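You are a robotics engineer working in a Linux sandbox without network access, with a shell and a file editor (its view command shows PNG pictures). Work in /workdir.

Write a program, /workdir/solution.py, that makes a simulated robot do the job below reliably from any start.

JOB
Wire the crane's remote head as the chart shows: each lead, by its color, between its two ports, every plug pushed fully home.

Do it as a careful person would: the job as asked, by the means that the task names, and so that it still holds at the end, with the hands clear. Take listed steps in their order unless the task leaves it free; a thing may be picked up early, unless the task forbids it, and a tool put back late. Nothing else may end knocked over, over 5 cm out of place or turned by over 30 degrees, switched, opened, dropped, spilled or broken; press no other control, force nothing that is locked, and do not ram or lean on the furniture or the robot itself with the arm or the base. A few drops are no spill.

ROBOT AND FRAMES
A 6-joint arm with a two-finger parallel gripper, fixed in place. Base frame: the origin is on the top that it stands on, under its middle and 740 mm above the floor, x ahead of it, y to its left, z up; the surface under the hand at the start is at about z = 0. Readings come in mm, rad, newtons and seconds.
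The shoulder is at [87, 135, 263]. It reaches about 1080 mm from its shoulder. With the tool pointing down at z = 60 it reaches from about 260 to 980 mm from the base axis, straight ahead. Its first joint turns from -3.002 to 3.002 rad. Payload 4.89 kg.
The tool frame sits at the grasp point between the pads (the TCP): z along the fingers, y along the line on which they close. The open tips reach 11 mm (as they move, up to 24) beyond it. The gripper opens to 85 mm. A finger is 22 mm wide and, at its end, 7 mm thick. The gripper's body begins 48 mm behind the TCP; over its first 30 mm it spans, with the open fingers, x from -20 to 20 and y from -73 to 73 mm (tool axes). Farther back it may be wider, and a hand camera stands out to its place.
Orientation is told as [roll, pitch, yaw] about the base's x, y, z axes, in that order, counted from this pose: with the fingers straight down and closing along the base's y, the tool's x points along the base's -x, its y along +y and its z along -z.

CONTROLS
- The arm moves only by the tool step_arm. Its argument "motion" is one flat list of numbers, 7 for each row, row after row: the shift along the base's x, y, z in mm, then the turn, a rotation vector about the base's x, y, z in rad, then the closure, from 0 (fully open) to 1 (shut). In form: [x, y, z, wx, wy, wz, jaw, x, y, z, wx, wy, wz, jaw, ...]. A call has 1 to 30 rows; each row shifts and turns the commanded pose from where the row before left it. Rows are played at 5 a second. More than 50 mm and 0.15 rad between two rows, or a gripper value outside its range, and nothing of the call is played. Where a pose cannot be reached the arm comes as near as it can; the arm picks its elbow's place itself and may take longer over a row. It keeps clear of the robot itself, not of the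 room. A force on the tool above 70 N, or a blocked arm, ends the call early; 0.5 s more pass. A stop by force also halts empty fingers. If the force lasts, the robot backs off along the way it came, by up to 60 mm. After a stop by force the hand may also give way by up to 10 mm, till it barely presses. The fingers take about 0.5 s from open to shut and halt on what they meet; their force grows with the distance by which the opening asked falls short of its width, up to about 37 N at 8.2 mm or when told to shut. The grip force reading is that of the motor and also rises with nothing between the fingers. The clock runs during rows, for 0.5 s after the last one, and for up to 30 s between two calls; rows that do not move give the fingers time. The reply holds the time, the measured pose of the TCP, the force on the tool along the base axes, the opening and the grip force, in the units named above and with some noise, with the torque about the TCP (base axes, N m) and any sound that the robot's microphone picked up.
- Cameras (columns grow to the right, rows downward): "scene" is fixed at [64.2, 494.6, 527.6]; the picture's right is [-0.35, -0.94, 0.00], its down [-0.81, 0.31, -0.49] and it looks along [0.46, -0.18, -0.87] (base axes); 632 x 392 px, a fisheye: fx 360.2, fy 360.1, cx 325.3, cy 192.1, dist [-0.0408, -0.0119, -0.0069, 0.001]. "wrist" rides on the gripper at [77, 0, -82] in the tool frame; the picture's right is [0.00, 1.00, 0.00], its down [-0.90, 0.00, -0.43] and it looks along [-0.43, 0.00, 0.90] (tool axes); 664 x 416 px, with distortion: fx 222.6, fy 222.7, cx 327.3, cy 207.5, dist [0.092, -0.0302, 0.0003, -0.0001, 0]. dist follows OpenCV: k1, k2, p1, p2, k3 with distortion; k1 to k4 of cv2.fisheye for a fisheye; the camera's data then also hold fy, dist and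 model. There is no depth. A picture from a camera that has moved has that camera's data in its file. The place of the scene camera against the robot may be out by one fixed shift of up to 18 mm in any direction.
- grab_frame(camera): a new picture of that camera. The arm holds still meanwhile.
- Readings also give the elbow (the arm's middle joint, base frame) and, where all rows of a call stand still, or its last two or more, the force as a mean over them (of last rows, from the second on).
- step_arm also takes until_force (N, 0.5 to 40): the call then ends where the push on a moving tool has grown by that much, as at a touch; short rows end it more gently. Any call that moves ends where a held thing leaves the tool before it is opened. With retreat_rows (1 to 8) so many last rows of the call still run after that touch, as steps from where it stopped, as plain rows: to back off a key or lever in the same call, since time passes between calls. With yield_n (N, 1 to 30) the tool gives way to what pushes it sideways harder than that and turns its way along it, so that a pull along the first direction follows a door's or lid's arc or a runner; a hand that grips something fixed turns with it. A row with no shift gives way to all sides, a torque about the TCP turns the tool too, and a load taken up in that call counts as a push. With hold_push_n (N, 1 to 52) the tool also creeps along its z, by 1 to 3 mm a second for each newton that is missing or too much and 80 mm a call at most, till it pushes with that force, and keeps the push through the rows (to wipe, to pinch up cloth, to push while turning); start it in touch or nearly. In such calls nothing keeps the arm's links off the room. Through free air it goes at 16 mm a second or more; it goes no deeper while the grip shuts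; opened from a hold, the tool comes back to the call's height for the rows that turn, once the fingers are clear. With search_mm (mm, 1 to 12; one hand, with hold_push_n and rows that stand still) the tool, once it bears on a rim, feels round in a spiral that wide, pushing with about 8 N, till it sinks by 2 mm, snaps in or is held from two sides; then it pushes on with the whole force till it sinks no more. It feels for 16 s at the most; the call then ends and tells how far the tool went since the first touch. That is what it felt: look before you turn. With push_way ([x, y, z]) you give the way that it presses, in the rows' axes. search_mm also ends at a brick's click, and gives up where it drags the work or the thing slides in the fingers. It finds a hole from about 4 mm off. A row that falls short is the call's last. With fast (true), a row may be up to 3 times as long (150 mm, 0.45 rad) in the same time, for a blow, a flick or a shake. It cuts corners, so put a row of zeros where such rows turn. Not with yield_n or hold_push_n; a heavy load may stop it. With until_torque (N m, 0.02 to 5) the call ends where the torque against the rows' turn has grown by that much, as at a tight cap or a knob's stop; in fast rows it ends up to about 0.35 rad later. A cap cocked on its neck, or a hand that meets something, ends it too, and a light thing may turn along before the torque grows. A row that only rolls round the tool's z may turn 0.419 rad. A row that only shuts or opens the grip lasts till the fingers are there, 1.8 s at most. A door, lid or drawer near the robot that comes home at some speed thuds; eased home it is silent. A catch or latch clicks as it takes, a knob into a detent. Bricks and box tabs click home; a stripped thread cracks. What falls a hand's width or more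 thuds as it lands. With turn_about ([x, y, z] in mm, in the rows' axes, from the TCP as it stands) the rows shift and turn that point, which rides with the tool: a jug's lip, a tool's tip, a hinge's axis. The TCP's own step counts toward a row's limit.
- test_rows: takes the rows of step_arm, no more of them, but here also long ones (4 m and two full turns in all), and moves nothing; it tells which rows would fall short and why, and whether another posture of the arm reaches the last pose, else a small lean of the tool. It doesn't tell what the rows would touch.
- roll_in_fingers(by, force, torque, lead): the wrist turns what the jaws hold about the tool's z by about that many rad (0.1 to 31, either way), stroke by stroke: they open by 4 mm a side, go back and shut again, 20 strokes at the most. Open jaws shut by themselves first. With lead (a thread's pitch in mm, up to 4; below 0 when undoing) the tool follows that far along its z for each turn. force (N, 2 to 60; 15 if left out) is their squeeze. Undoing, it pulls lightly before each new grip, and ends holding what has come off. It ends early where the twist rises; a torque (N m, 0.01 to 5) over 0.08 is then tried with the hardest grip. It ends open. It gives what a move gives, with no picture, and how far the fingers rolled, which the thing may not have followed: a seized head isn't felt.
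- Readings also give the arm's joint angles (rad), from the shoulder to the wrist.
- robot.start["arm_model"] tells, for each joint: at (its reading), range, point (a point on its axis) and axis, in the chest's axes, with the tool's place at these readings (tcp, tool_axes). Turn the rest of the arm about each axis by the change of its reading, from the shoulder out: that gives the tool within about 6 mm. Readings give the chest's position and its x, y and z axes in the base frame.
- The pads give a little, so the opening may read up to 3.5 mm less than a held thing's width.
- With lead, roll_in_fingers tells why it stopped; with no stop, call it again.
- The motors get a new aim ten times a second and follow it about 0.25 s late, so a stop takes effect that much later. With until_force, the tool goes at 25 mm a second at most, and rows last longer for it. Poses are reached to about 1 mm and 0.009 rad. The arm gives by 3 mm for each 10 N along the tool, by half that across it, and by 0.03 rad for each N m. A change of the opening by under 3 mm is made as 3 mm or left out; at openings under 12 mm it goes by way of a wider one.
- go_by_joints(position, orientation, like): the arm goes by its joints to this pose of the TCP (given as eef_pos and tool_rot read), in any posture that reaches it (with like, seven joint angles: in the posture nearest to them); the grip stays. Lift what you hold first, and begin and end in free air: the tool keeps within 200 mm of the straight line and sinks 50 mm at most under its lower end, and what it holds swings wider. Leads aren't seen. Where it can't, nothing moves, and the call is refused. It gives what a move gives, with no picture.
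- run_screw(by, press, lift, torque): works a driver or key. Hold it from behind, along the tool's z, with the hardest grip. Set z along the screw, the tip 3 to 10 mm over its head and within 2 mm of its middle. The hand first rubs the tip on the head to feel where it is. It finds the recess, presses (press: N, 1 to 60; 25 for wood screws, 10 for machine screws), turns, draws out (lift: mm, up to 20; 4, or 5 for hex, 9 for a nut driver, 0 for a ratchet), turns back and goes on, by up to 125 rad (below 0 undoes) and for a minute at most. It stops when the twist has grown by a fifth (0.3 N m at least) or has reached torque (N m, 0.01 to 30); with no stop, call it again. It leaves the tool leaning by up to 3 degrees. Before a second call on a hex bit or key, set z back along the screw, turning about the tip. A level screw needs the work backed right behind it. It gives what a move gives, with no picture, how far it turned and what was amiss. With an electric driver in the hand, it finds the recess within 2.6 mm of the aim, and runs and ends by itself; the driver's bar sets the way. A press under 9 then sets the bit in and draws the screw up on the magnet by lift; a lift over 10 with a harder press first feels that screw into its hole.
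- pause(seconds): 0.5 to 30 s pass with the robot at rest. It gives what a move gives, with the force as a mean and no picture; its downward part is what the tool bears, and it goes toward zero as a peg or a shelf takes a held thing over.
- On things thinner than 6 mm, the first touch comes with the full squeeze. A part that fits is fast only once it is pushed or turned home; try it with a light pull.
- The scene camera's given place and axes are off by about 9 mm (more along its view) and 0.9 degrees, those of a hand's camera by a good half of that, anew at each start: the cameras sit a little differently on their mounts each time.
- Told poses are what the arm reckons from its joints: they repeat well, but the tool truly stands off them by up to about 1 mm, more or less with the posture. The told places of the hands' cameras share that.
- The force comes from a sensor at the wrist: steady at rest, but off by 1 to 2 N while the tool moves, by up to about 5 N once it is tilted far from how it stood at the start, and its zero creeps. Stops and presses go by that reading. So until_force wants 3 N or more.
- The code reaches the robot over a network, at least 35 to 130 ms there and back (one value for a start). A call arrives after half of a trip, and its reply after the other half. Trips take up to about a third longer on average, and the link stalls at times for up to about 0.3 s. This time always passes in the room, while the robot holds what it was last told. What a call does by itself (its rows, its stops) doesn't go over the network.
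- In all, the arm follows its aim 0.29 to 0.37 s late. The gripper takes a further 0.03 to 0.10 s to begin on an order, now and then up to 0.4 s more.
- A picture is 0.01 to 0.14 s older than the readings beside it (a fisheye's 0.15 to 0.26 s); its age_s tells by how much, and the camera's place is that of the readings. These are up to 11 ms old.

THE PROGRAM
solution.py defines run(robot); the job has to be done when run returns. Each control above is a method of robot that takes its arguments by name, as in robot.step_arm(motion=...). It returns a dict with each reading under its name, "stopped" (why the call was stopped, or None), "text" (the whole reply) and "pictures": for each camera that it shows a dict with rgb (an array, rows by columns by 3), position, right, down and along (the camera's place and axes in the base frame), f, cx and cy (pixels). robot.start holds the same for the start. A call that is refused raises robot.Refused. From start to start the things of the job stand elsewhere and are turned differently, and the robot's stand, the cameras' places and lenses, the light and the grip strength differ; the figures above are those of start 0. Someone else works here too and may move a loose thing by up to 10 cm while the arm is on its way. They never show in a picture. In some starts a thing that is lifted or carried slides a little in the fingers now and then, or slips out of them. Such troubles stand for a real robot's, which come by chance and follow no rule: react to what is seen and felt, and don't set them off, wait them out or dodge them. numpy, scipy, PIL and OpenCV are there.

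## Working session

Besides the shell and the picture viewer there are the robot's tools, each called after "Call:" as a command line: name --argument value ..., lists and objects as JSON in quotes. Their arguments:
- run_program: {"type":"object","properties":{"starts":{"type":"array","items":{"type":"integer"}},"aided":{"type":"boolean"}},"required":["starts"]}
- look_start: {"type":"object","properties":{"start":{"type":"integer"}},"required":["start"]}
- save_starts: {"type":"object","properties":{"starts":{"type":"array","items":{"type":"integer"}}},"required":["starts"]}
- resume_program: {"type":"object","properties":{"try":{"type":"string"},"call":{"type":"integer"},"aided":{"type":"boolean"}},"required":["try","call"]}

Start 0 reads:
time: 0.0
eef_pos: [434.6, 63.1, 346.7]
tool_rot: [0.0, 0.0, 0.0]
contact_force: [0.0, 0.0, 0.0]
moment: [0.0, 0.0, 0.0]
grip_width: 85.2
grip_force: 0.2
joint angles: [-0.194, -0.307, 0.0, 2.082, 1.775, 1.571, -0.194]
elbow: [-65.0, 31.9, 667.9]
chest position: [0.0, -0.0, 263.0]
chest axes: [[1.0, 0.0004, 0.0], [-0.0004, 1.0, 0.0], [0.0, 0.0, 1.0]]
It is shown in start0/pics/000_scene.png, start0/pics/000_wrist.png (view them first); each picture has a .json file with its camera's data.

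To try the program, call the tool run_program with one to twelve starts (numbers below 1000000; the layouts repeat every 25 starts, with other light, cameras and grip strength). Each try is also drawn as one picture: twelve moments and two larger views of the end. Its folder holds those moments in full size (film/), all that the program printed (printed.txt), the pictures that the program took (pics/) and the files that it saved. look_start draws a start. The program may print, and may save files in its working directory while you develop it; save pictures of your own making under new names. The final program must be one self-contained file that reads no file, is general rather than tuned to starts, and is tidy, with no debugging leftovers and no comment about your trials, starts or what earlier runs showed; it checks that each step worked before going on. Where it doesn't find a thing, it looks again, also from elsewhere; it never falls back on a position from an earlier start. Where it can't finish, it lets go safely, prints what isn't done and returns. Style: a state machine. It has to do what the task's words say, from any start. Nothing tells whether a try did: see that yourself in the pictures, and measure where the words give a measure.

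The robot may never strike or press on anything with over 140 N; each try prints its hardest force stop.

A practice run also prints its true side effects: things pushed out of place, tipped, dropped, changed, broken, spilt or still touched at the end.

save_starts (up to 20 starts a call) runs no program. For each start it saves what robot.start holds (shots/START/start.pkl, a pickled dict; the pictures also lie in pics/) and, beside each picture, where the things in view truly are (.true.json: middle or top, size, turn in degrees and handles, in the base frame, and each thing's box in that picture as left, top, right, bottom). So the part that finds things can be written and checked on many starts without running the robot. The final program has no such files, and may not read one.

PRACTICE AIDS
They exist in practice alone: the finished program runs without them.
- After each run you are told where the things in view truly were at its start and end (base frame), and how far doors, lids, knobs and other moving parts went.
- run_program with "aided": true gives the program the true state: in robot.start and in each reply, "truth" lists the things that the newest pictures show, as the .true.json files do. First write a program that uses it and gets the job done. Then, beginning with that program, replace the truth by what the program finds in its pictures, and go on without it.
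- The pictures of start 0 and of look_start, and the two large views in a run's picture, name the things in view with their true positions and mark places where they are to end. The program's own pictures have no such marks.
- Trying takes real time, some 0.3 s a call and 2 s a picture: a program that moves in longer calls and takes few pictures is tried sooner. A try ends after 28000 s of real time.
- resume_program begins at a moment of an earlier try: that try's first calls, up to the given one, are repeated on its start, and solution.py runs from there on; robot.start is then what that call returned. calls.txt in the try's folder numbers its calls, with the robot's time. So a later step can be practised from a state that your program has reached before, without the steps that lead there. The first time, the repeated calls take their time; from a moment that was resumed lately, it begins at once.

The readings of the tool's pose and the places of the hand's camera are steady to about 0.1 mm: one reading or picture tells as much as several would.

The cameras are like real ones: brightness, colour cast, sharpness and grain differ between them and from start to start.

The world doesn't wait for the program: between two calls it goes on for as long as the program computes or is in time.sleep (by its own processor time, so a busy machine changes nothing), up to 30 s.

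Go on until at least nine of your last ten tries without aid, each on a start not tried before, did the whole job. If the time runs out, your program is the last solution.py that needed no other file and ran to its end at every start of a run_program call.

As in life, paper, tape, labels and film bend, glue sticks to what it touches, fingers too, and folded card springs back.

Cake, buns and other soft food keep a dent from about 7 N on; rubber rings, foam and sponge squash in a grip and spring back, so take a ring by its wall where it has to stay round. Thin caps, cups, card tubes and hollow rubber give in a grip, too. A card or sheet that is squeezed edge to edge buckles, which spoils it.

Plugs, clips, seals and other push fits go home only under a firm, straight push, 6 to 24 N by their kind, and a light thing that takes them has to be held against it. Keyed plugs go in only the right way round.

```bash
cd /workdir; ls -laR . | head -50; cat start0/pics/*.json; nproc; free -g; python3 -c "import cv2,scipy,numpy;print(cv2.__version__,scipy.__version__,numpy.__version__)"
```

```text
.:
total 16
drwxr-xr-x  4 agent agent 4096 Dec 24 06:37 .
drwxr-xr-x 22 root  root  4096 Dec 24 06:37 ..
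drwxr-xr-x  2 agent agent 4096 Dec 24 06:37 pics
drwxr-xr-x  3 agent agent 4096 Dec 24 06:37 start0

./pics:
total 8
drwxr-xr-x 2 agent agent 4096 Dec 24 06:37 .
drwxr-xr-x 4 agent agent 4096 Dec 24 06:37 ..

./start0:
total 12
drwxr-xr-x 3 agent agent 4096 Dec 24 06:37 .
drwxr-xr-x 4 agent agent 4096 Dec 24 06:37 ..
drwxr-xr-x 2 agent agent 4096 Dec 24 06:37 pics

./start0/pics:
total 780
drwxr-xr-x 2 agent agent   4096 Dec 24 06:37 .
drwxr-xr-x 3 agent agent   4096 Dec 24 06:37 ..
-rw-r--r-- 1 agent agent    270 Jan  1  1970 000_scene.json
-rw-r--r-- 1 agent agent 340590 Jan  1  1970 000_scene.png
-rw-r--r-- 1 agent agent    267 Jan  1  1970 000_wrist.json
-rw-r--r-- 1 agent agent 435086 Jan  1  1970 000_wrist.png
{"position": [64.2, 494.6, 527.6], "right": [-0.3544, -0.9351, 0.0], "down": [-0.8126, 0.308, -0.4947], "along": [0.4626, -0.1754, -0.869], "f": 360.2, "cx": 325.3, "cy": 192.1, "fy": 360.1, "dist": [-0.0408, -0.0119, -0.0069, 0.001], "model": "fisheye", "age_s": 0.202}{"position": [358.3, 63.4, 428.7], "right": [-0.0003, 1.0, 0.0002], "down": [0.9023, 0.0002, 0.431], "along": [0.431, 0.0003, -0.9023], "f": 222.6, "cx": 327.3, "cy": 207.5, "fy": 222.7, "dist": [0.092, -0.0302, 0.0003, -0.0001, 0], "model": "radial", "age_s": 0.039}2
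               total        used        free      shared  buff/cache   available
Mem:               3           0           3           0           0           3
Swap:              0           0           0
4.12.0 1.16.1 2.3.5
```

View /workdir/start0/pics/000_scene.png

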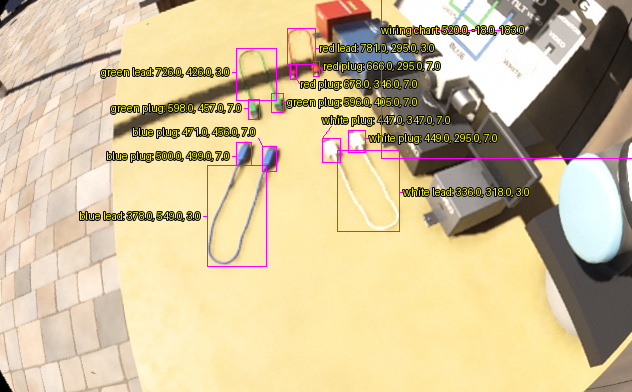

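View /workdir/start0/pics/000_wrist.png

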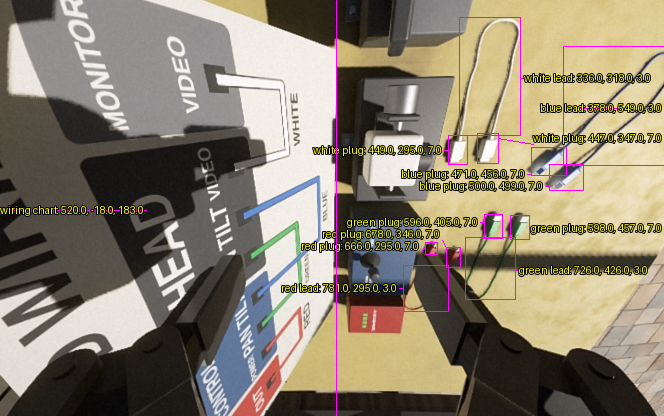

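Call:
save_starts --starts '[0,1,2,3,4,5,6,7,8,9,10,11,12,13,14,15,16,17,18,19]'

```text
shots/0: start.pkl, pics/000_scene.true.json, pics/000_wrist.true.json
shots/1: start.pkl, pics/000_scene.true.json, pics/000_wrist.true.json
shots/2: start.pkl, pics/000_scene.true.json, pics/000_wrist.true.json
shots/3: start.pkl, pics/000_scene.true.json, pics/000_wrist.true.json
shots/4: start.pkl, pics/000_scene.true.json, pics/000_wrist.true.json
shots/5: start.pkl, pics/000_scene.true.json, pics/000_wrist.true.json
shots/6: start.pkl, pics/000_scene.true.json, pics/000_wrist.true.json
shots/7: start.pkl, pics/000_scene.true.json, pics/000_wrist.true.json
shots/8: start.pkl, pics/000_scene.true.json, pics/000_wrist.true.json
shots/9: start.pkl, pics/000_scene.true.json, pics/000_wrist.true.json
shots/10: start.pkl, pics/000_scene.true.json, pics/000_wrist.true.json
shots/11: start.pkl, pics/000_scene.true.json, pics/000_wrist.true.json
shots/12: start.pkl, pics/000_scene.true.json, pics/000_wrist.true.json
shots/13: start.pkl, pics/000_scene.true.json, pics/000_wrist.true.json
shots/14: start.pkl, pics/000_scene.true.json, pics/000_wrist.true.json
shots/15: start.pkl, pics/000_scene.true.json, pics/000_wrist.true.json
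shots/16: start.pkl, pics/000_scene.true.json, pics/000_wrist.true.json
shots/17: start.pkl, pics/000_scene.true.json, pics/000_wrist.true.json
shots/18: start.pkl, pics/000_scene.true.json, pics/000_wrist.true.json
shots/19: start.pkl, pics/000_scene.true.json, pics/000_wrist.true.json
```

Call:
look_start --start 1

```text
time: 0.0
eef_pos: [313.6, -476.9, 292.3]
tool_rot: [-0.002, 0.0, 0.0]
contact_force: [0.0, 0.0, 0.0]
moment: [0.0, 0.0, 0.0]
grip_width: 85.3
grip_force: 0.0
joint angles: [-1.333, 0.143, 0.0, 1.819, 1.963, 1.571, -1.333]
elbow: [81.1, -57.0, 684.0]
chest position: [0.2, 0.1, 263.1]
chest axes: [[1.0, 0.0, 0.0], [0.0, 1.0, 0.0], [0.0, 0.0, 1.0]]
pictures: runs/002_start1/pics/000_scene.png, runs/002_start1/pics/000_wrist.png
```

```bash
cd /workdir; ls shots/0 shots/0/pics; cat shots/0/pics/*.true.json; python3 -c "
import pickle
d=pickle.load(open('shots/0/start.pkl','rb'))
for k,v in d.items():
    if k=='pictures':
        for c,p in v.items(): print(c,{a:(b if a!='rgb' else b.shape) for a,b in p.items()})
    else: print(k,v)
"
```

```text
shots/0:
pics
start.pkl

shots/0/pics:
000_scene.json
000_scene.png
000_scene.true.json
000_wrist.json
000_wrist.png
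000_wrist.true.json
{"time_s": 0.0, "things": [{"name": "red lead", "centre": [781.0, 295.0, 3.0], "corners": [[694.0, 288.0, 7.0], [843.0, 263.0, 2.0], [848.0, 300.0, 2.0], [706.0, 339.0, 7.0]], "top_z": 7.0, "box": [287, 28, 315, 64]}, {"name": "red plug", "centre": [678.0, 346.0, 7.0], "size": [13.0, 13.0, 42.0], "yaw": 77.0, "tilt": 90, "foot_top_z": [0.0, 13.0], "box": [290, 64, 296, 79]}, {"name": "red plug", "centre": [666.0, 295.0, 7.0], "size": [13.0, 13.0, 42.0], "yaw": 77.0, "tilt": 90, "foot_top_z": [0.0, 13.0], "box": [313, 61, 319, 76]}, {"name": "green lead", "centre": [726.0, 426.0, 3.0], "corners": [[626.0, 404.0, 7.0], [807.0, 404.0, 2.0], [810.0, 436.0, 2.0], [629.0, 456.0, 7.0]], "top_z": 7.0, "box": [236, 48, 276, 100]}, {"name": "green plug", "centre": [598.0, 457.0, 7.0], "size": [15.0, 14.0, 45.0], "yaw": 88.0, "tilt": 90, "foot_top_z": [0.0, 14.0], "box": [248, 99, 259, 119]}, {"name": "green plug", "centre": [596.0, 405.0, 7.0], "size": [15.0, 14.0, 45.0], "yaw": 88.0, "tilt": 90, "foot_top_z": [0.0, 14.0], "box": [271, 93, 283, 112]}, {"name": "blue lead", "centre": [378.0, 549.0, 3.0], "corners": [[299.0, 579.0, 2.0], [446.0, 473.0, 7.0], [475.0, 516.0, 7.0], [322.0, 606.0, 2.0]], "top_z": 7.0, "box": [207, 165, 266, 266]}, {"name": "blue plug", "centre": [500.0, 499.0, 7.0], "size": [15.0, 14.0, 45.0], "yaw": -124.0, "tilt": 90, "foot_top_z": [0.0, 14.0], "box": [236, 142, 251, 165]}, {"name": "blue plug", "centre": [471.0, 456.0, 7.0], "size": [15.0, 14.0, 45.0], "yaw": -124.0, "tilt": 90, "foot_top_z": [0.0, 14.0], "box": [262, 146, 276, 171]}, {"name": "white lead", "centre": [336.0, 318.0, 3.0], "corners": [[271.0, 336.0, 2.0], [271.0, 295.0, 2.0], [420.0, 294.0, 7.0], [419.0, 346.0, 7.0]], "top_z": 7.0, "box": [337, 150, 399, 231]}, {"name":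 "white plug", "centre": [447.0, 347.0, 7.0], "size": [21.0, 13.0, 41.0], "yaw": -89.0, "tilt": 90, "foot_top_z": [0.0, 13.0], "box": [322, 138, 340, 162]}, {"name": "white plug", "centre": [449.0, 295.0, 7.0], "size": [21.0, 13.0, 41.0], "yaw": -89.0, "tilt": 90, "foot_top_z": [0.0, 13.0], "box": [348, 130, 365, 152]}, {"name": "wiring chart", "centre": [520.0, -18.0, 183.0], "size": [420.0, 183.0, 365.0], "yaw": -180.0, "tilt": 0, "foot_top_z": [0.0, 365.0], "box": [381, -98, 634, 158]}]}{"time_s": 0.0, "things": [{"name": "red lead", "centre": [781.0, 295.0, 3.0], "corners": [[694.0, 288.0, 7.0], [843.0, 263.0, 2.0], [848.0, 300.0, 2.0], [706.0, 339.0, 7.0]], "top_z": 7.0, "box": [403, 265, 448, 311]}, {"name": "red plug", "centre": [678.0, 346.0, 7.0], "size": [13.0, 13.0, 42.0], "yaw": 77.0, "tilt": 90, "foot_top_z": [0.0, 13.0], "box": [446, 247, 460, 267]}, {"name": "red plug", "centre": [666.0, 295.0, 7.0], "size": [13.0, 13.0, 42.0], "yaw": 77.0, "tilt": 90, "foot_top_z": [0.0, 13.0], "box": [425, 242, 437, 254]}, {"name": "green lead", "centre": [726.0, 426.0, 3.0], "corners": [[626.0, 404.0, 7.0], [807.0, 404.0, 2.0], [810.0, 436.0, 2.0], [629.0, 456.0, 7.0]], "top_z": 7.0, "box": [465, 237, 515, 299]}, {"name": "green plug", "centre": [598.0, 457.0, 7.0], "size": [15.0, 14.0, 45.0], "yaw": 88.0, "tilt": 90, "foot_top_z": [0.0, 14.0], "box": [510, 215, 529, 239]}, {"name": "green plug", "centre": [596.0, 405.0, 7.0], "size": [15.0, 14.0, 45.0], "yaw": 88.0, "tilt": 90, "foot_top_z": [0.0, 14.0], "box": [484, 214, 502, 238]}, {"name": "blue lead", "centre": [378.0, 549.0, 3.0], "corners": [[299.0, 579.0, 2.0], [446.0, 473.0, 7.0], [475.0, 516.0, 7.0], [322.0, 606.0, 2.0]], "top_z": 7.0, "box": [563, 46, 681, 165]}, {"name": "blue plug", "centre": [500.0, 499.0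, 7.0], "size": [15.0, 14.0, 45.0], "yaw": -124.0, "tilt": 90, "foot_top_z": [0.0, 14.0], "box": [549, 164, 583, 190]}, {"name": "blue plug", "centre": [471.0, 456.0, 7.0], "size": [15.0, 14.0, 45.0], "yaw": -124.0, "tilt": 90, "foot_top_z": [0.0, 14.0], "box": [531, 147, 566, 175]}, {"name": "white lead", "centre": [336.0, 318.0, 3.0], "corners": [[271.0, 336.0, 2.0], [271.0, 295.0, 2.0], [420.0, 294.0, 7.0], [419.0, 346.0, 7.0]], "top_z": 7.0, "box": [459, 17, 520, 135]}, {"name": "white plug", "centre": [447.0, 347.0, 7.0], "size": [21.0, 13.0, 41.0], "yaw": -89.0, "tilt": 90, "foot_top_z": [0.0, 13.0], "box": [477, 133, 498, 163]}, {"name": "white plug", "centre": [449.0, 295.0, 7.0], "size": [21.0, 13.0, 41.0], "yaw": -89.0, "tilt": 90, "foot_top_z": [0.0, 13.0], "box": [448, 135, 467, 164]}, {"name": "wiring chart", "centre": [520.0, -18.0, 183.0], "size": [420.0, 183.0, 365.0], "yaw": -180.0, "tilt": 0, "foot_top_z": [0.0, 365.0], "box": [-10, -29, 336, 444]}]}stopped None
text time: 0.0
eef_pos: [434.6, 63.1, 346.7]
tool_rot: [0.0, 0.0, 0.0]
contact_force: [0.0, 0.0, 0.0]
moment: [0.0, 0.0, 0.0]
grip_width: 85.2
grip_force: 0.2
joint angles: [-0.194, -0.307, 0.0, 2.082, 1.775, 1.571, -0.194]
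elbow: [-65.0, 31.9, 667.9]
chest position: [0.0, -0.0, 263.0]
chest axes: [[1.0, 0.0004, 0.0], [-0.0004, 1.0, 0.0], [0.0, 0.0, 1.0]]
time 0.0
eef_pos [434.6, 63.1, 346.7]
tool_rot [0.0, 0.0, 0.0]
contact_force [0.0, 0.0, 0.0]
moment [0.0, 0.0, 0.0]
grip_width 85.2
grip_force 0.2
joint angles [-0.194, -0.307, 0.0, 2.082, 1.775, 1.571, -0.194]
elbow [-65.0, 31.9, 667.9]
chest position [0.0, -0.0, 263.0]
chest axes [[1.0, 0.0004, 0.0], [-0.0004, 1.0, 0.0], [0.0, 0.0, 1.0]]
scene {'position': array([ 64.2, 494.6, 527.6]), 'right': array([-0.3544, -0.9351,  0.    ]), 'down': array([-0.8126,  0.308 , -0.4947]), 'along': array([ 0.4626, -0.1754, -0.869 ]), 'f': 360.2, 'cx': 325.3, 'cy': 192.1, 'fy': 360.1, 'dist': array([-0.0408, -0.0119, -0.0069,  0.001 ]), 'model': 'fisheye', 'age_s': 0.202, 'rgb': (392, 632, 3)}
wrist {'position': array([358.3,  63.4, 428.7]), 'right': array([-3.e-04,  1.e+00,  2.e-04]), 'down': array([9.023e-01, 2.000e-04, 4.310e-01]), 'along': array([ 4.310e-01,  3.000e-04, -9.023e-01]), 'f': 222.6, 'cx': 327.3, 'cy': 207.5, 'fy': 222.7, 'dist': array([ 0.092 , -0.0302,  0.0003, -0.0001,  0.    ]), 'model': 'radial', 'age_s': 0.039, 'rgb': (416, 664, 3)}
arm_model {'at': [-0.19373, -0.307, 0.0, 2.08183, 1.77535, 1.5708, -0.19286], 'range': [[-2.96706, 2.96706], [-1.65806, 1.95477], [0.0, 0.0], [0.03491, 2.86234], [-1.15192, 4.76475], [-2.96706, 2.96706], [-3.05433, 3.05433]], 'point': [[60.0, 0.0, 0.0], [86.6, 135.4, 0.0], [86.6, 135.4, 0.0], [-64.7, 31.6, 405.2], [312.0, -42.3, 325.8], [336.4, 82.3, 325.8], [434.6, 63.1, 225.8]], 'axis': [[0.0, 0.0, 1.0], [0.1925, 0.9813, 0.0], [0.0, 0.0, 0.0], [0.1925, 0.9813, 0.0], [-0.1925, -0.9813, 0.0], [-0.9813, 0.1925, -0.0006], [0.0006, 0.0, -1.0]], 'slides': [False, False, False, False, False, False, False], 'tcp':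 [434.7, 63.1, 83.8], 'tool_axes': [[-1.0, 0.0008, -0.0006], [0.0008, 1.0, 0.0], [0.0006, 0.0, -1.0]]}
```

View /workdir/runs/002_start1/pics/000_scene.png

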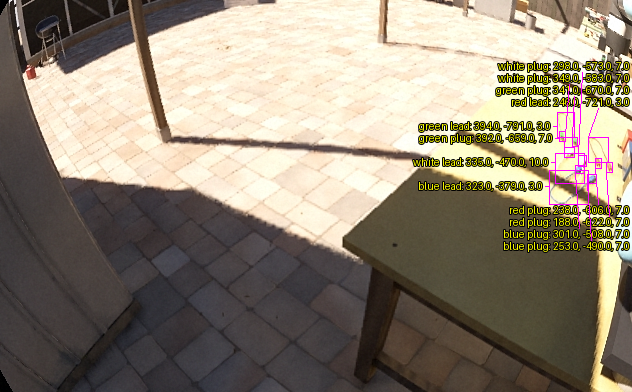

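View /workdir/runs/002_start1/pics/000_wrist.png

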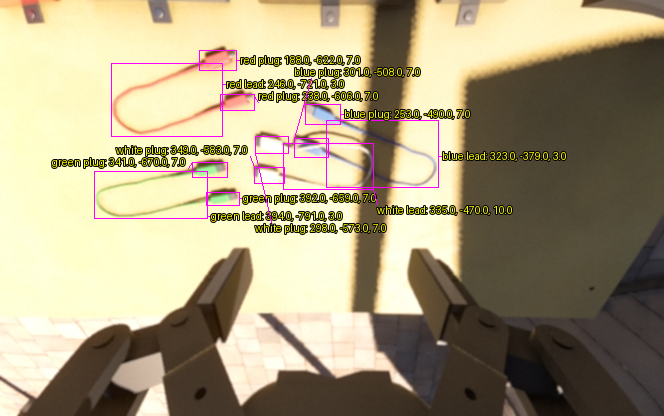

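```bash
cd /workdir; mkdir -p tmp; cat > tmp/mont.py <<'E'
import cv2,numpy as np,sys,pickle
for g in range(5):
    rows=[]
    for s in range(g*4,g*4+4):
        d=pickle.load(open(f'shots/{s}/start.pkl','rb'))
        ims=[]
        for c in ('scene','wrist'):
            im=d['pictures'][c]['rgb'][:,:,::-1].copy()
            cv2.putText(im,f'{s} {im.shape}',(5,20),0,0.6,(255,0,255),2)
            ims.append(cv2.resize(im,(664,416)))
        rows.append(np.hstack(ims))
    cv2.imwrite(f'tmp/m{g}.png',np.vstack(rows))
import json
for s in range(20):
    d=pickle.load(open(f'shots/{s}/start.pkl','rb'))
    w=d['pictures']['wrist']
    print(s,d['eef_pos'],d['tool_rot'],d['joint angles'],d['chest position'],w['rgb'].shape,w['f'],w['cx'],w['cy'],w['dist'],w['model'],np.round(w['position']-d['eef_pos'],1),w['along'])
    seen={}
    for c in ('scene','wrist'):
        for t in json.load(open(f'shots/{s}/pics/000_{c}.true.json'))['things']:
            seen[(t['name'],tuple(t['centre']))]=t
    for k,t in seen.items():
        if 'lead' not in k[0]: print('    ',k,t.get('size'),t.get('yaw'),t.get('tilt'))
E
python3 tmp/mont.py
```

```text
0 [434.6, 63.1, 346.7] [0.0, 0.0, 0.0] [-0.194, -0.307, 0.0, 2.082, 1.775, 1.571, -0.194] [0.0, -0.0, 263.0] (416, 664, 3) 222.6 327.3 207.5 [ 0.092  -0.0302  0.0003 -0.0001  0.    ] radial [-76.3   0.3  82. ] [ 4.310e-01  3.000e-04 -9.023e-01]
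     ('red plug', (678.0, 346.0, 7.0)) [13.0, 13.0, 42.0] 77.0 90
     ('red plug', (666.0, 295.0, 7.0)) [13.0, 13.0, 42.0] 77.0 90
     ('green plug', (598.0, 457.0, 7.0)) [15.0, 14.0, 45.0] 88.0 90
     ('green plug', (596.0, 405.0, 7.0)) [15.0, 14.0, 45.0] 88.0 90
     ('blue plug', (500.0, 499.0, 7.0)) [15.0, 14.0, 45.0] -124.0 90
     ('blue plug', (471.0, 456.0, 7.0)) [15.0, 14.0, 45.0] -124.0 90
     ('white plug', (447.0, 347.0, 7.0)) [21.0, 13.0, 41.0] -89.0 90
     ('white plug', (449.0, 295.0, 7.0)) [21.0, 13.0, 41.0] -89.0 90
     ('wiring chart', (520.0, -18.0, 183.0)) [420.0, 183.0, 365.0] -180.0 0
1 [313.6, -476.9, 292.3] [-0.002, 0.0, 0.0] [-1.333, 0.143, 0.0, 1.819, 1.963, 1.571, -1.333] [0.2, 0.1, 263.1] (416, 664, 3) 222.6 327.3 207.5 [ 0.092  -0.0302  0.0003 -0.0001  0.    ] radial [-78.   -0.1  82. ] [ 4.295e-01 -9.000e-04 -9.031e-01]
     ('red plug', (238.0, -606.0, 7.0)) [13.0, 13.0, 42.0] 17.0 90
     ('red plug', (188.0, -622.0, 7.0)) [13.0, 13.0, 42.0] 17.0 90
     ('green plug', (392.0, -659.0, 7.0)) [15.0, 14.0, 45.0] 12.0 90
     ('green plug', (341.0, -670.0, 7.0)) [15.0, 14.0, 45.0] 12.0 90
     ('blue plug', (301.0, -508.0, 7.0)) [15.0, 14.0, 45.0] 159.0 90
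     ('blue plug', (253.0, -490.0, 7.0)) [15.0, 14.0, 45.0] 159.0 90
     ('white plug', (349.0, -583.0, 7.0)) [21.0, 13.0, 41.0] 169.0 90
     ('white plug', (298.0, -573.0, 7.0)) [21.0, 13.0, 41.0] 169.0 90
2 [474.1, 143.0, 340.6] [0.0, 0.0, 0.0] [0.021, -0.147, 0.0, 1.977, 1.831, 1.571, 0.021] [0.0, -0.2, 263.1] (416, 664, 3) 222.6 327.3 207.5 [ 0.092  -0.0302  0.0003 -0.0001  0.    ] radial [-78.1  -0.3  82. ] [ 4.294e-01  8.000e-04 -9.032e-01]
     ('red plug', (663.0, 363.0, 7.0)) [13.0, 13.0, 42.0] 72.0 89
     ('red plug', (645.0, 313.0, 7.0)) [13.0, 13.0, 42.0] 71.0 90
     ('green plug', (538.0, 429.0, 7.0)) [15.0, 14.0, 45.0] 69.0 90
     ('green plug', (520.0, 380.0, 7.0)) [15.0, 14.0, 45.0] 69.0 90
     ('blue plug', (427.0, 451.0, 7.0)) [15.0, 14.0, 45.0] -77.0 90
     ('blue plug', (445.0, 402.0, 7.0)) [15.0, 14.0, 45.0] -73.0 90
     ('white plug', (382.0, 320.0, 7.0)) [21.0, 13.0, 41.0] -117.0 89
     ('white plug', (352.0, 281.0, 7.0)) [21.0, 13.0, 41.0] -120.0 90
     ('wiring chart', (520.0, -18.0, 183.0)) [420.0, 183.0, 365.0] -180.0 0
3 [618.9, 94.8, 385.7] [0.0, 0.0, 0.0] [-0.07, 0.148, 0.0, 1.564, 1.712, 1.571, -0.07] [0.1, 0.1, 262.9] (416, 664, 3) 222.6 327.3 207.5 [ 0.092  -0.0302  0.0003 -0.0001  0.    ] radial [-78.2   0.3  82.3] [ 0.4302 -0.0015 -0.9028]
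     ('red plug', (711.0, -228.0, 7.0)) [13.0, 13.0, 42.0] 37.0 90
     ('red plug', (669.0, -259.0, 7.0)) [13.0, 13.0, 42.0] 37.0 90
     ('green plug', (559.0, -164.0, 7.0)) [15.0, 14.0, 45.0] 15.0 90
     ('green plug', (509.0, -177.0, 7.0)) [15.0, 14.0, 45.0] 15.0 90
     ('blue plug', (587.0, -2.0, 7.0)) [15.0, 14.0, 45.0] -119.0 90
     ('blue plug', (562.0, -47.0, 7.0)) [15.0, 14.0, 45.0] -119.0 90
     ('white plug', (657.0, -97.0, 7.0)) [21.0, 13.0, 41.0] -157.0 90
     ('white plug', (609.0, -117.0, 7.0)) [21.0, 13.0, 41.0] -157.0 90
4 [621.1, 167.8, 353.7] [0.0, -0.002, -0.002] [0.059, 0.206, 0.0, 1.581, 1.787, 1.571, 0.063] [-0.1, -0.2, 263.0] (416, 664, 3) 222.6 327.3 207.5 [ 0.092  -0.0302  0.0003 -0.0001  0.    ] radial [-77.   -0.9  81.9] [ 0.4304  0.0017 -0.9026]
     ('red plug', (735.0, 379.0, 7.0)) [13.0, 13.0, 42.0] 66.0 90
     ('red plug', (714.0, 331.0, 7.0)) [13.0, 13.0, 42.0] 66.0 90
     ('green plug', (582.0, 410.0, 7.0)) [15.0, 14.0, 45.0] 90.0 90
     ('green plug', (582.0, 358.0, 7.0)) [15.0, 14.0, 45.0] 90.0 90
     ('blue plug', (389.0, 387.0, 7.0)) [15.0, 14.0, 45.0] -88.0 90
     ('blue plug', (391.0, 335.0, 7.0)) [15.0, 14.0, 45.0] -88.0 90
     ('white plug', (514.0, 349.0, 7.0)) [21.0, 13.0, 41.0] -96.0 90
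     ('white plug', (509.0, 298.0, 7.0)) [21.0, 13.0, 41.0] -95.0 90
     ('wiring chart', (541.0, -20.0, 183.0)) [420.0, 183.0, 365.0] 180.0 0
5 [356.6, 358.1, 300.4] [0.002, -0.002, 0.0] [0.586, -0.045, 0.0, 1.997, 1.951, 1.571, 0.586] [-0.1, 0.0, 263.1] (416, 664, 3) 222.6 327.3 207.5 [ 0.092  -0.0302  0.0003 -0.0001  0.    ] radial [-76.5   0.2  82.1] [ 0.4318  0.0014 -0.902 ]
     ('red plug', (563.0, 357.0, 7.0)) [13.0, 13.0, 42.0] 95.0 90
     ('red plug', (571.0, 306.0, 7.0)) [13.0, 13.0, 42.0] 96.0 90
     ('green plug', (581.0, 452.0, 7.0)) [15.0, 14.0, 45.0] 61.0 90
     ('green plug', (549.0, 409.0, 7.0)) [15.0, 14.0, 45.0] 53.0 90
     ('blue plug', (341.0, 430.0, 7.0)) [15.0, 14.0, 45.0] -54.0 90
     ('blue plug', (371.0, 388.0, 7.0)) [15.0, 14.0, 45.0] -54.0 90
     ('white plug', (462.0, 363.0, 7.0)) [21.0, 13.0, 41.0] -98.0 90
     ('white plug', (455.0, 312.0, 7.0)) [21.0, 13.0, 41.0] -98.0 90
     ('wiring chart', (520.0, -19.0, 183.0)) [420.0, 183.0, 365.0] 180.0 0
6 [605.8, -56.3, 393.6] [0.002, 0.0, -0.002] [-0.351, 0.103, 0.0, 1.597, 1.698, 1.569, -0.349] [0.0, 0.1, 263.2] (416, 664, 3) 222.6 327.3 207.5 [ 0.092  -0.0302  0.0003 -0.0001  0.    ] radial [-76.3   0.8  82. ] [ 0.4297  0.0015 -0.903 ]
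     ('red plug', (720.0, -315.0, 7.0)) [13.0, 13.0, 42.0] 77.0 90
     ('red plug', (708.0, -365.0, 7.0)) [13.0, 13.0, 42.0] 77.0 90
     ('green plug', (565.0, -152.0, 7.0)) [15.0, 14.0, 45.0] 20.0 90
     ('green plug', (516.0, -170.0, 7.0)) [15.0, 14.0, 45.0] 20.0 90
     ('blue plug', (612.0, -1.0, 7.0)) [15.0, 14.0, 45.0] -162.0 90
     ('blue plug', (563.0, -18.0, 7.0)) [15.0, 14.0, 45.0] -162.0 90
     ('white plug', (507.0, -53.0, 7.0)) [21.0, 13.0, 41.0] -137.0 90
     ('white plug', (469.0, -89.0, 7.0)) [21.0, 13.0, 41.0] -137.0 90
7 [416.4, -302.3, 387.7] [0.0, 0.0, 0.0] [-0.995, -0.096, 0.0, 1.81, 1.716, 1.571, -0.993] [-0.0, 0.1, 262.9] (416, 664, 3) 222.6 327.3 207.5 [ 0.092  -0.0302  0.0003 -0.0001  0.    ] radial [-76.1   0.3  81.6] [ 4.311e-01 -4.000e-04 -9.024e-01]
     ('red plug', (376.0, -717.0, 7.0)) [13.0, 13.0, 42.0] -15.0 89
     ('red plug', (328.0, -710.0, 7.0)) [13.0, 13.0, 42.0] -13.0 90
     ('green plug', (472.0, -736.0, 7.0)) [15.0, 14.0, 45.0] -39.0 90
     ('green plug', (436.0, -695.0, 7.0)) [15.0, 14.0, 45.0] -37.0 90
     ('blue plug', (403.0, -501.0, 7.0)) [15.0, 14.0, 45.0] 142.0 90
     ('blue plug', (362.0, -469.0, 7.0)) [15.0, 14.0, 45.0] 142.0 90
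     ('white plug', (351.0, -555.0, 7.0)) [21.0, 13.0, 41.0] -165.0 90
     ('white plug', (301.0, -569.0, 7.0)) [21.0, 13.0, 41.0] -165.0 90
8 [127.4, -471.5, 379.5] [0.0, 0.0, -0.001] [-1.714, -0.07, 0.0, 1.808, 1.74, 1.571, -1.712] [0.1, 0.1, 262.9] (416, 664, 3) 222.6 327.3 207.5 [ 0.092  -0.0302  0.0003 -0.0001  0.    ] radial [-78.2  -0.1  81.9] [ 0.4303  0.001  -0.9027]
     ('red plug', (364.0, -714.0, 7.0)) [13.0, 13.0, 42.0] 23.0 90
     ('red plug', (317.0, -734.0, 7.0)) [13.0, 13.0, 42.0] 23.0 90
     ('green plug', (340.0, -577.0, 7.0)) [15.0, 14.0, 45.0] -28.0 90
     ('green plug', (294.0, -553.0, 7.0)) [15.0, 14.0, 45.0] -28.0 90
     ('blue plug', (499.0, -508.0, 7.0)) [15.0, 14.0, 45.0] -145.0 90
     ('blue plug', (457.0, -538.0, 7.0)) [15.0, 14.0, 45.0] -146.0 90
     ('white plug', (345.0, -492.0, 7.0)) [21.0, 13.0, 41.0] 163.0 89
     ('white plug', (296.0, -475.0, 7.0)) [21.0, 13.0, 41.0] 161.0 90
     ('wiring chart', (-23.0, -585.0, 183.0)) [420.0, 183.0, 365.0] 90.0 0
9 [536.0, -330.9, 326.9] [0.0, 0.0, 0.0] [-0.84, 0.211, 0.0, 1.642, 1.854, 1.571, -0.84] [-1.5, 0.2, 262.9] (416, 664, 3) 222.6 327.3 207.5 [ 0.092  -0.0302  0.0003 -0.0001  0.    ] radial [-77.2  -0.7  82. ] [ 0.4303  0.0024 -0.9027]
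     ('red plug', (316.0, -756.0, 6.0)) [13.0, 13.0, 42.0] -37.0 90
     ('red plug', (275.0, -724.0, 6.0)) [13.0, 13.0, 42.0] -37.0 90
     ('green plug', (461.0, -675.0, 7.0)) [15.0, 14.0, 45.0] -33.0 90
     ('green plug', (418.0, -647.0, 7.0)) [15.0, 14.0, 45.0] -33.0 90
     ('blue plug', (334.0, -504.0, 7.0)) [15.0, 14.0, 45.0] 170.0 90
     ('blue plug', (283.0, -495.0, 7.0)) [15.0, 14.0, 45.0] 170.0 90
     ('white plug', (357.0, -433.0, 6.0)) [21.0, 13.0, 41.0] 166.0 90
     ('white plug', (306.0, -421.0, 6.0)) [21.0, 13.0, 41.0] 166.0 90
10 [-14.1, -525.3, 388.3] [0.002, 0.0, -0.002] [-1.965, 0.061, 0.0, 1.655, 1.716, 1.573, -1.963] [0.0, 0.3, 262.8] (416, 664, 3) 222.6 327.3 207.5 [ 0.092  -0.0302  0.0003 -0.0001  0.    ] radial [-76.1   0.1  81.5] [ 4.294e-01  6.000e-04 -9.031e-01]
     ('red plug', (363.0, -744.0, 7.0)) [13.0, 13.0, 42.0] -33.0 90
     ('red plug', (320.0, -716.0, 7.0)) [13.0, 13.0, 42.0] -33.0 90
     ('green plug', (334.0, -639.0, 7.0)) [15.0, 14.0, 45.0] -28.0 90
     ('green plug', (288.0, -614.0, 7.0)) [15.0, 14.0, 45.0] -28.0 90
     ('blue plug', (450.0, -429.0, 7.0)) [15.0, 14.0, 45.0] 169.0 90
     ('blue plug', (399.0, -419.0, 7.0)) [15.0, 14.0, 45.0] 169.0 90
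     ('white plug', (359.0, -570.0, 6.0)) [21.0, 13.0, 41.0] 152.0 90
     ('white plug', (313.0, -546.0, 6.0)) [21.0, 13.0, 41.0] 152.0 90
     ('wiring chart', (-16.0, -544.0, 183.0)) [420.0, 183.0, 365.0] 88.0 0
11 [623.1, 102.7, 330.9] [0.0, 0.0, 0.002] [-0.056, 0.19, 0.0, 1.66, 1.85, 1.571, -0.058] [-0.8, -0.2, 263.1] (416, 664, 3) 222.6 327.3 207.5 [ 0.092  -0.0302  0.0003 -0.0001  0.    ] radial [-76.   -0.4  82. ] [ 4.311e-01  1.000e-04 -9.023e-01]
     ('red plug', (331.0, -746.0, 7.0)) [13.0, 13.0, 42.0] 9.0 89
     ('red plug', (281.0, -756.0, 7.0)) [13.0, 13.0, 42.0] 8.0 90
     ('green plug', (365.0, -633.0, 7.0)) [15.0, 14.0, 45.0] -5.0 90
     ('green plug', (313.0, -628.0, 7.0)) [15.0, 14.0, 45.0] -5.0 90
     ('blue plug', (431.0, -405.0, 7.0)) [15.0, 14.0, 45.0] -171.0 90
     ('blue plug', (380.0, -414.0, 7.0)) [15.0, 14.0, 45.0] -171.0 90
     ('white plug', (441.0, -573.0, 7.0)) [21.0, 13.0, 41.0] 174.0 90
     ('white plug', (389.0, -568.0, 7.0)) [21.0, 13.0, 41.0] 174.0 90
12 [610.7, 22.7, 353.0] [0.0, 0.0, 0.0] [-0.204, 0.126, 0.0, 1.677, 1.801, 1.571, -0.204] [-0.1, -0.1, 262.8] (416, 664, 3) 222.6 327.3 207.5 [ 0.092  -0.0302  0.0003 -0.0001  0.    ] radial [-76.2   0.2  81.7] [ 0.4293  0.0014 -0.9032]
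     ('green plug', (319.0, -554.0, 7.0)) [15.0, 14.0, 45.0] -4.0 90
     ('blue plug', (428.0, -613.0, 7.0)) [15.0, 14.0, 45.0] 165.0 90
     ('blue plug', (377.0, -599.0, 7.0)) [15.0, 14.0, 45.0] 165.0 90
     ('white plug', (224.0, -408.0, 7.0)) [21.0, 13.0, 41.0] 167.0 90
     ('white plug', (173.0, -397.0, 7.0)) [21.0, 13.0, 41.0] 167.0 90
13 [450.1, -169.9, 381.3] [0.0, 0.0, 0.002] [-0.731, -0.199, 0.0, 1.915, 1.716, 1.571, -0.733] [-0.1, -0.1, 263.0] (416, 664, 3) 222.6 327.3 207.5 [ 0.092  -0.0302  0.0003 -0.0001  0.    ] radial [-75.9  -0.3  81.9] [ 4.324e-01  4.000e-04 -9.017e-01]
     ('red plug', (362.0, -613.0, 7.0)) [13.0, 13.0, 42.0] -3.0 90
     ('red plug', (310.0, -610.0, 7.0)) [13.0, 13.0, 42.0] -3.0 90
     ('green plug', (493.0, -640.0, 7.0)) [15.0, 14.0, 45.0] 23.0 90
     ('green plug', (445.0, -661.0, 7.0)) [15.0, 14.0, 45.0] 23.0 90
     ('blue plug', (362.0, -477.0, 7.0)) [15.0, 14.0, 45.0] 150.0 88
     ('blue plug', (323.0, -471.0, 7.0)) [15.0, 14.0, 45.0] 160.0 90
     ('white plug', (468.0, -565.0, 7.0)) [21.0, 13.0, 41.0] -175.0 90
     ('white plug', (416.0, -557.0, 7.0)) [21.0, 13.0, 41.0] -173.0 90
14 [203.0, -475.7, 332.8] [0.0, 0.0, 0.0] [-1.552, 0.007, 0.0, 1.857, 1.864, 1.571, -1.552] [0.0, -0.2, 263.1] (416, 664, 3) 222.6 327.3 207.5 [ 0.092  -0.0302  0.0003 -0.0001  0.    ] radial [-78.2   0.6  81.9] [ 0.431   0.001  -0.9024]
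     ('red plug', (358.0, -622.0, 7.0)) [13.0, 13.0, 42.0] 31.0 90
     ('red plug', (313.0, -648.0, 7.0)) [13.0, 13.0, 42.0] 30.0 90
     ('green plug', (481.0, -706.0, 7.0)) [15.0, 14.0, 45.0] -29.0 90
     ('green plug', (437.0, -679.0, 7.0)) [15.0, 14.0, 45.0] -32.0 90
     ('blue plug', (453.0, -616.0, 7.0)) [15.0, 14.0, 45.0] -180.0 90
     ('blue plug', (401.0, -616.0, 7.0)) [15.0, 14.0, 45.0] -180.0 90
     ('white plug', (327.0, -435.0, 7.0)) [21.0, 13.0, 41.0] 157.0 90
     ('white plug', (279.0, -415.0, 7.0)) [21.0, 13.0, 41.0] 157.0 90
     ('wiring chart', (-19.0, -570.0, 183.0)) [420.0, 183.0, 365.0] 90.0 0
15 [148.3, -541.9, 323.2] [0.0, 0.0, -0.002] [-1.656, 0.14, 0.0, 1.738, 1.878, 1.571, -1.655] [-0.1, 0.2, 263.1] (416, 664, 3) 222.6 327.3 207.5 [ 0.092  -0.0302  0.0003 -0.0001  0.    ] radial [-77.6   0.9  82. ] [ 4.291e-01 -6.000e-04 -9.033e-01]
     ('red plug', (379.0, -778.0, 6.0)) [13.0, 13.0, 42.0] -28.0 90
     ('red plug', (333.0, -754.0, 6.0)) [13.0, 13.0, 42.0] -28.0 90
     ('green plug', (456.0, -706.0, 7.0)) [15.0, 14.0, 45.0] 1.0 90
     ('green plug', (404.0, -707.0, 7.0)) [15.0, 14.0, 45.0] 1.0 90
     ('blue plug', (353.0, -484.0, 7.0)) [15.0, 14.0, 45.0] -146.0 90
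     ('blue plug', (310.0, -513.0, 7.0)) [15.0, 14.0, 45.0] -146.0 90
     ('white plug', (336.0, -606.0, 6.0)) [21.0, 13.0, 41.0] -178.0 90
     ('white plug', (284.0, -608.0, 6.0)) [21.0, 13.0, 41.0] -178.0 90
     ('wiring chart', (-19.0, -570.0, 183.0)) [420.0, 183.0, 365.0] 90.0 0
16 [381.6, -488.4, 371.6] [0.002, 0.0, 0.0] [-1.216, 0.199, 0.0, 1.541, 1.738, 1.571, -1.216] [-2.2, 0.0, 263.0] (416, 664, 3) 222.6 327.3 207.5 [ 0.092  -0.0302  0.0003 -0.0001  0.    ] radial [-77.9   0.   81.6] [ 4.304e-01  2.000e-04 -9.027e-01]
     ('red plug', (296.0, -737.0, 7.0)) [13.0, 13.0, 42.0] 4.0 90
     ('red plug', (244.0, -741.0, 7.0)) [13.0, 13.0, 42.0] 4.0 90
     ('green plug', (291.0, -590.0, 7.0)) [15.0, 14.0, 45.0] -24.0 90
     ('green plug', (244.0, -569.0, 7.0)) [15.0, 14.0, 45.0] -24.0 90
     ('blue plug', (409.0, -497.0, 7.0)) [15.0, 14.0, 45.0] 164.0 90
     ('blue plug', (359.0, -483.0, 7.0)) [15.0, 14.0, 45.0] 164.0 90
     ('white plug', (308.0, -506.0, 7.0)) [21.0, 13.0, 41.0] 180.0 90
     ('white plug', (256.0, -506.0, 7.0)) [21.0, 13.0, 41.0] 180.0 90
17 [379.9, -225.7, 350.5] [0.002, 0.002, -0.002] [-0.963, -0.276, 0.0, 2.049, 1.772, 1.571, -0.962] [-0.0, 0.1, 263.0] (416, 664, 3) 222.6 327.3 207.5 [ 0.092  -0.0302  0.0003 -0.0001  0.    ] radial [-77.9  -0.6  81.2] [ 4.282e-01  6.000e-04 -9.037e-01]
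     ('red plug', (344.0, -749.0, 7.0)) [13.0, 13.0, 42.0] -18.0 90
     ('red plug', (295.0, -734.0, 7.0)) [13.0, 13.0, 42.0] -18.0 90
     ('green plug', (464.0, -699.0, 7.0)) [15.0, 14.0, 45.0] -4.0 90
     ('green plug', (412.0, -696.0, 7.0)) [15.0, 14.0, 45.0] -4.0 90
     ('blue plug', (495.0, -471.0, 7.0)) [15.0, 14.0, 45.0] -154.0 90
     ('blue plug', (448.0, -494.0, 7.0)) [15.0, 14.0, 45.0] -154.0 90
     ('white plug', (413.0, -577.0, 7.0)) [21.0, 13.0, 41.0] 172.0 90
     ('white plug', (361.0, -570.0, 7.0)) [21.0, 13.0, 41.0] 172.0 90
18 [602.1, -21.6, 309.7] [0.0, 0.0, 0.0] [-0.29, 0.134, 0.0, 1.782, 1.916, 1.571, -0.29] [0.2, 0.1, 263.0] (416, 664, 3) 222.6 327.3 207.5 [ 0.092  -0.0302  0.0003 -0.0001  0.    ] radial [-76.6   1.   81.8] [ 4.305e-01 -8.000e-04 -9.025e-01]
     ('red plug', (708.0, -327.0, 7.0)) [13.0, 13.0, 42.0] 56.0 90
     ('red plug', (679.0, -370.0, 7.0)) [13.0, 13.0, 42.0] 56.0 90
     ('green plug', (784.0, -167.0, 7.0)) [15.0, 14.0, 45.0] 39.0 90
     ('green plug', (744.0, -200.0, 7.0)) [15.0, 14.0, 45.0] 39.0 90
     ('blue plug', (722.0, -67.0, 7.0)) [15.0, 14.0, 45.0] -167.0 90
     ('blue plug', (672.0, -79.0, 7.0)) [15.0, 14.0, 45.0] -167.0 90
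     ('white plug', (616.0, -96.0, 7.0)) [21.0, 13.0, 41.0] -123.0 90
     ('white plug', (588.0, -140.0, 7.0)) [21.0, 13.0, 41.0] -123.0 90
19 [622.9, 102.4, 331.6] [0.0, -0.002, 0.001] [-0.058, 0.188, 0.0, 1.658, 1.85, 1.571, -0.056] [-1.4, 0.2, 262.6] (416, 664, 3) 222.6 327.3 207.5 [ 0.092  -0.0302  0.0003 -0.0001  0.    ] radial [-77.    0.7  81.7] [ 4.318e-01 -4.000e-04 -9.019e-01]
     ('blue plug', (402.0, -444.0, 7.0)) [15.0, 14.0, 45.0] -143.0 90
     ('blue plug', (361.0, -475.0, 7.0)) [15.0, 14.0, 45.0] -143.0 90
     ('white plug', (295.0, -571.0, 6.0)) [21.0, 13.0, 41.0] 147.0 90
```

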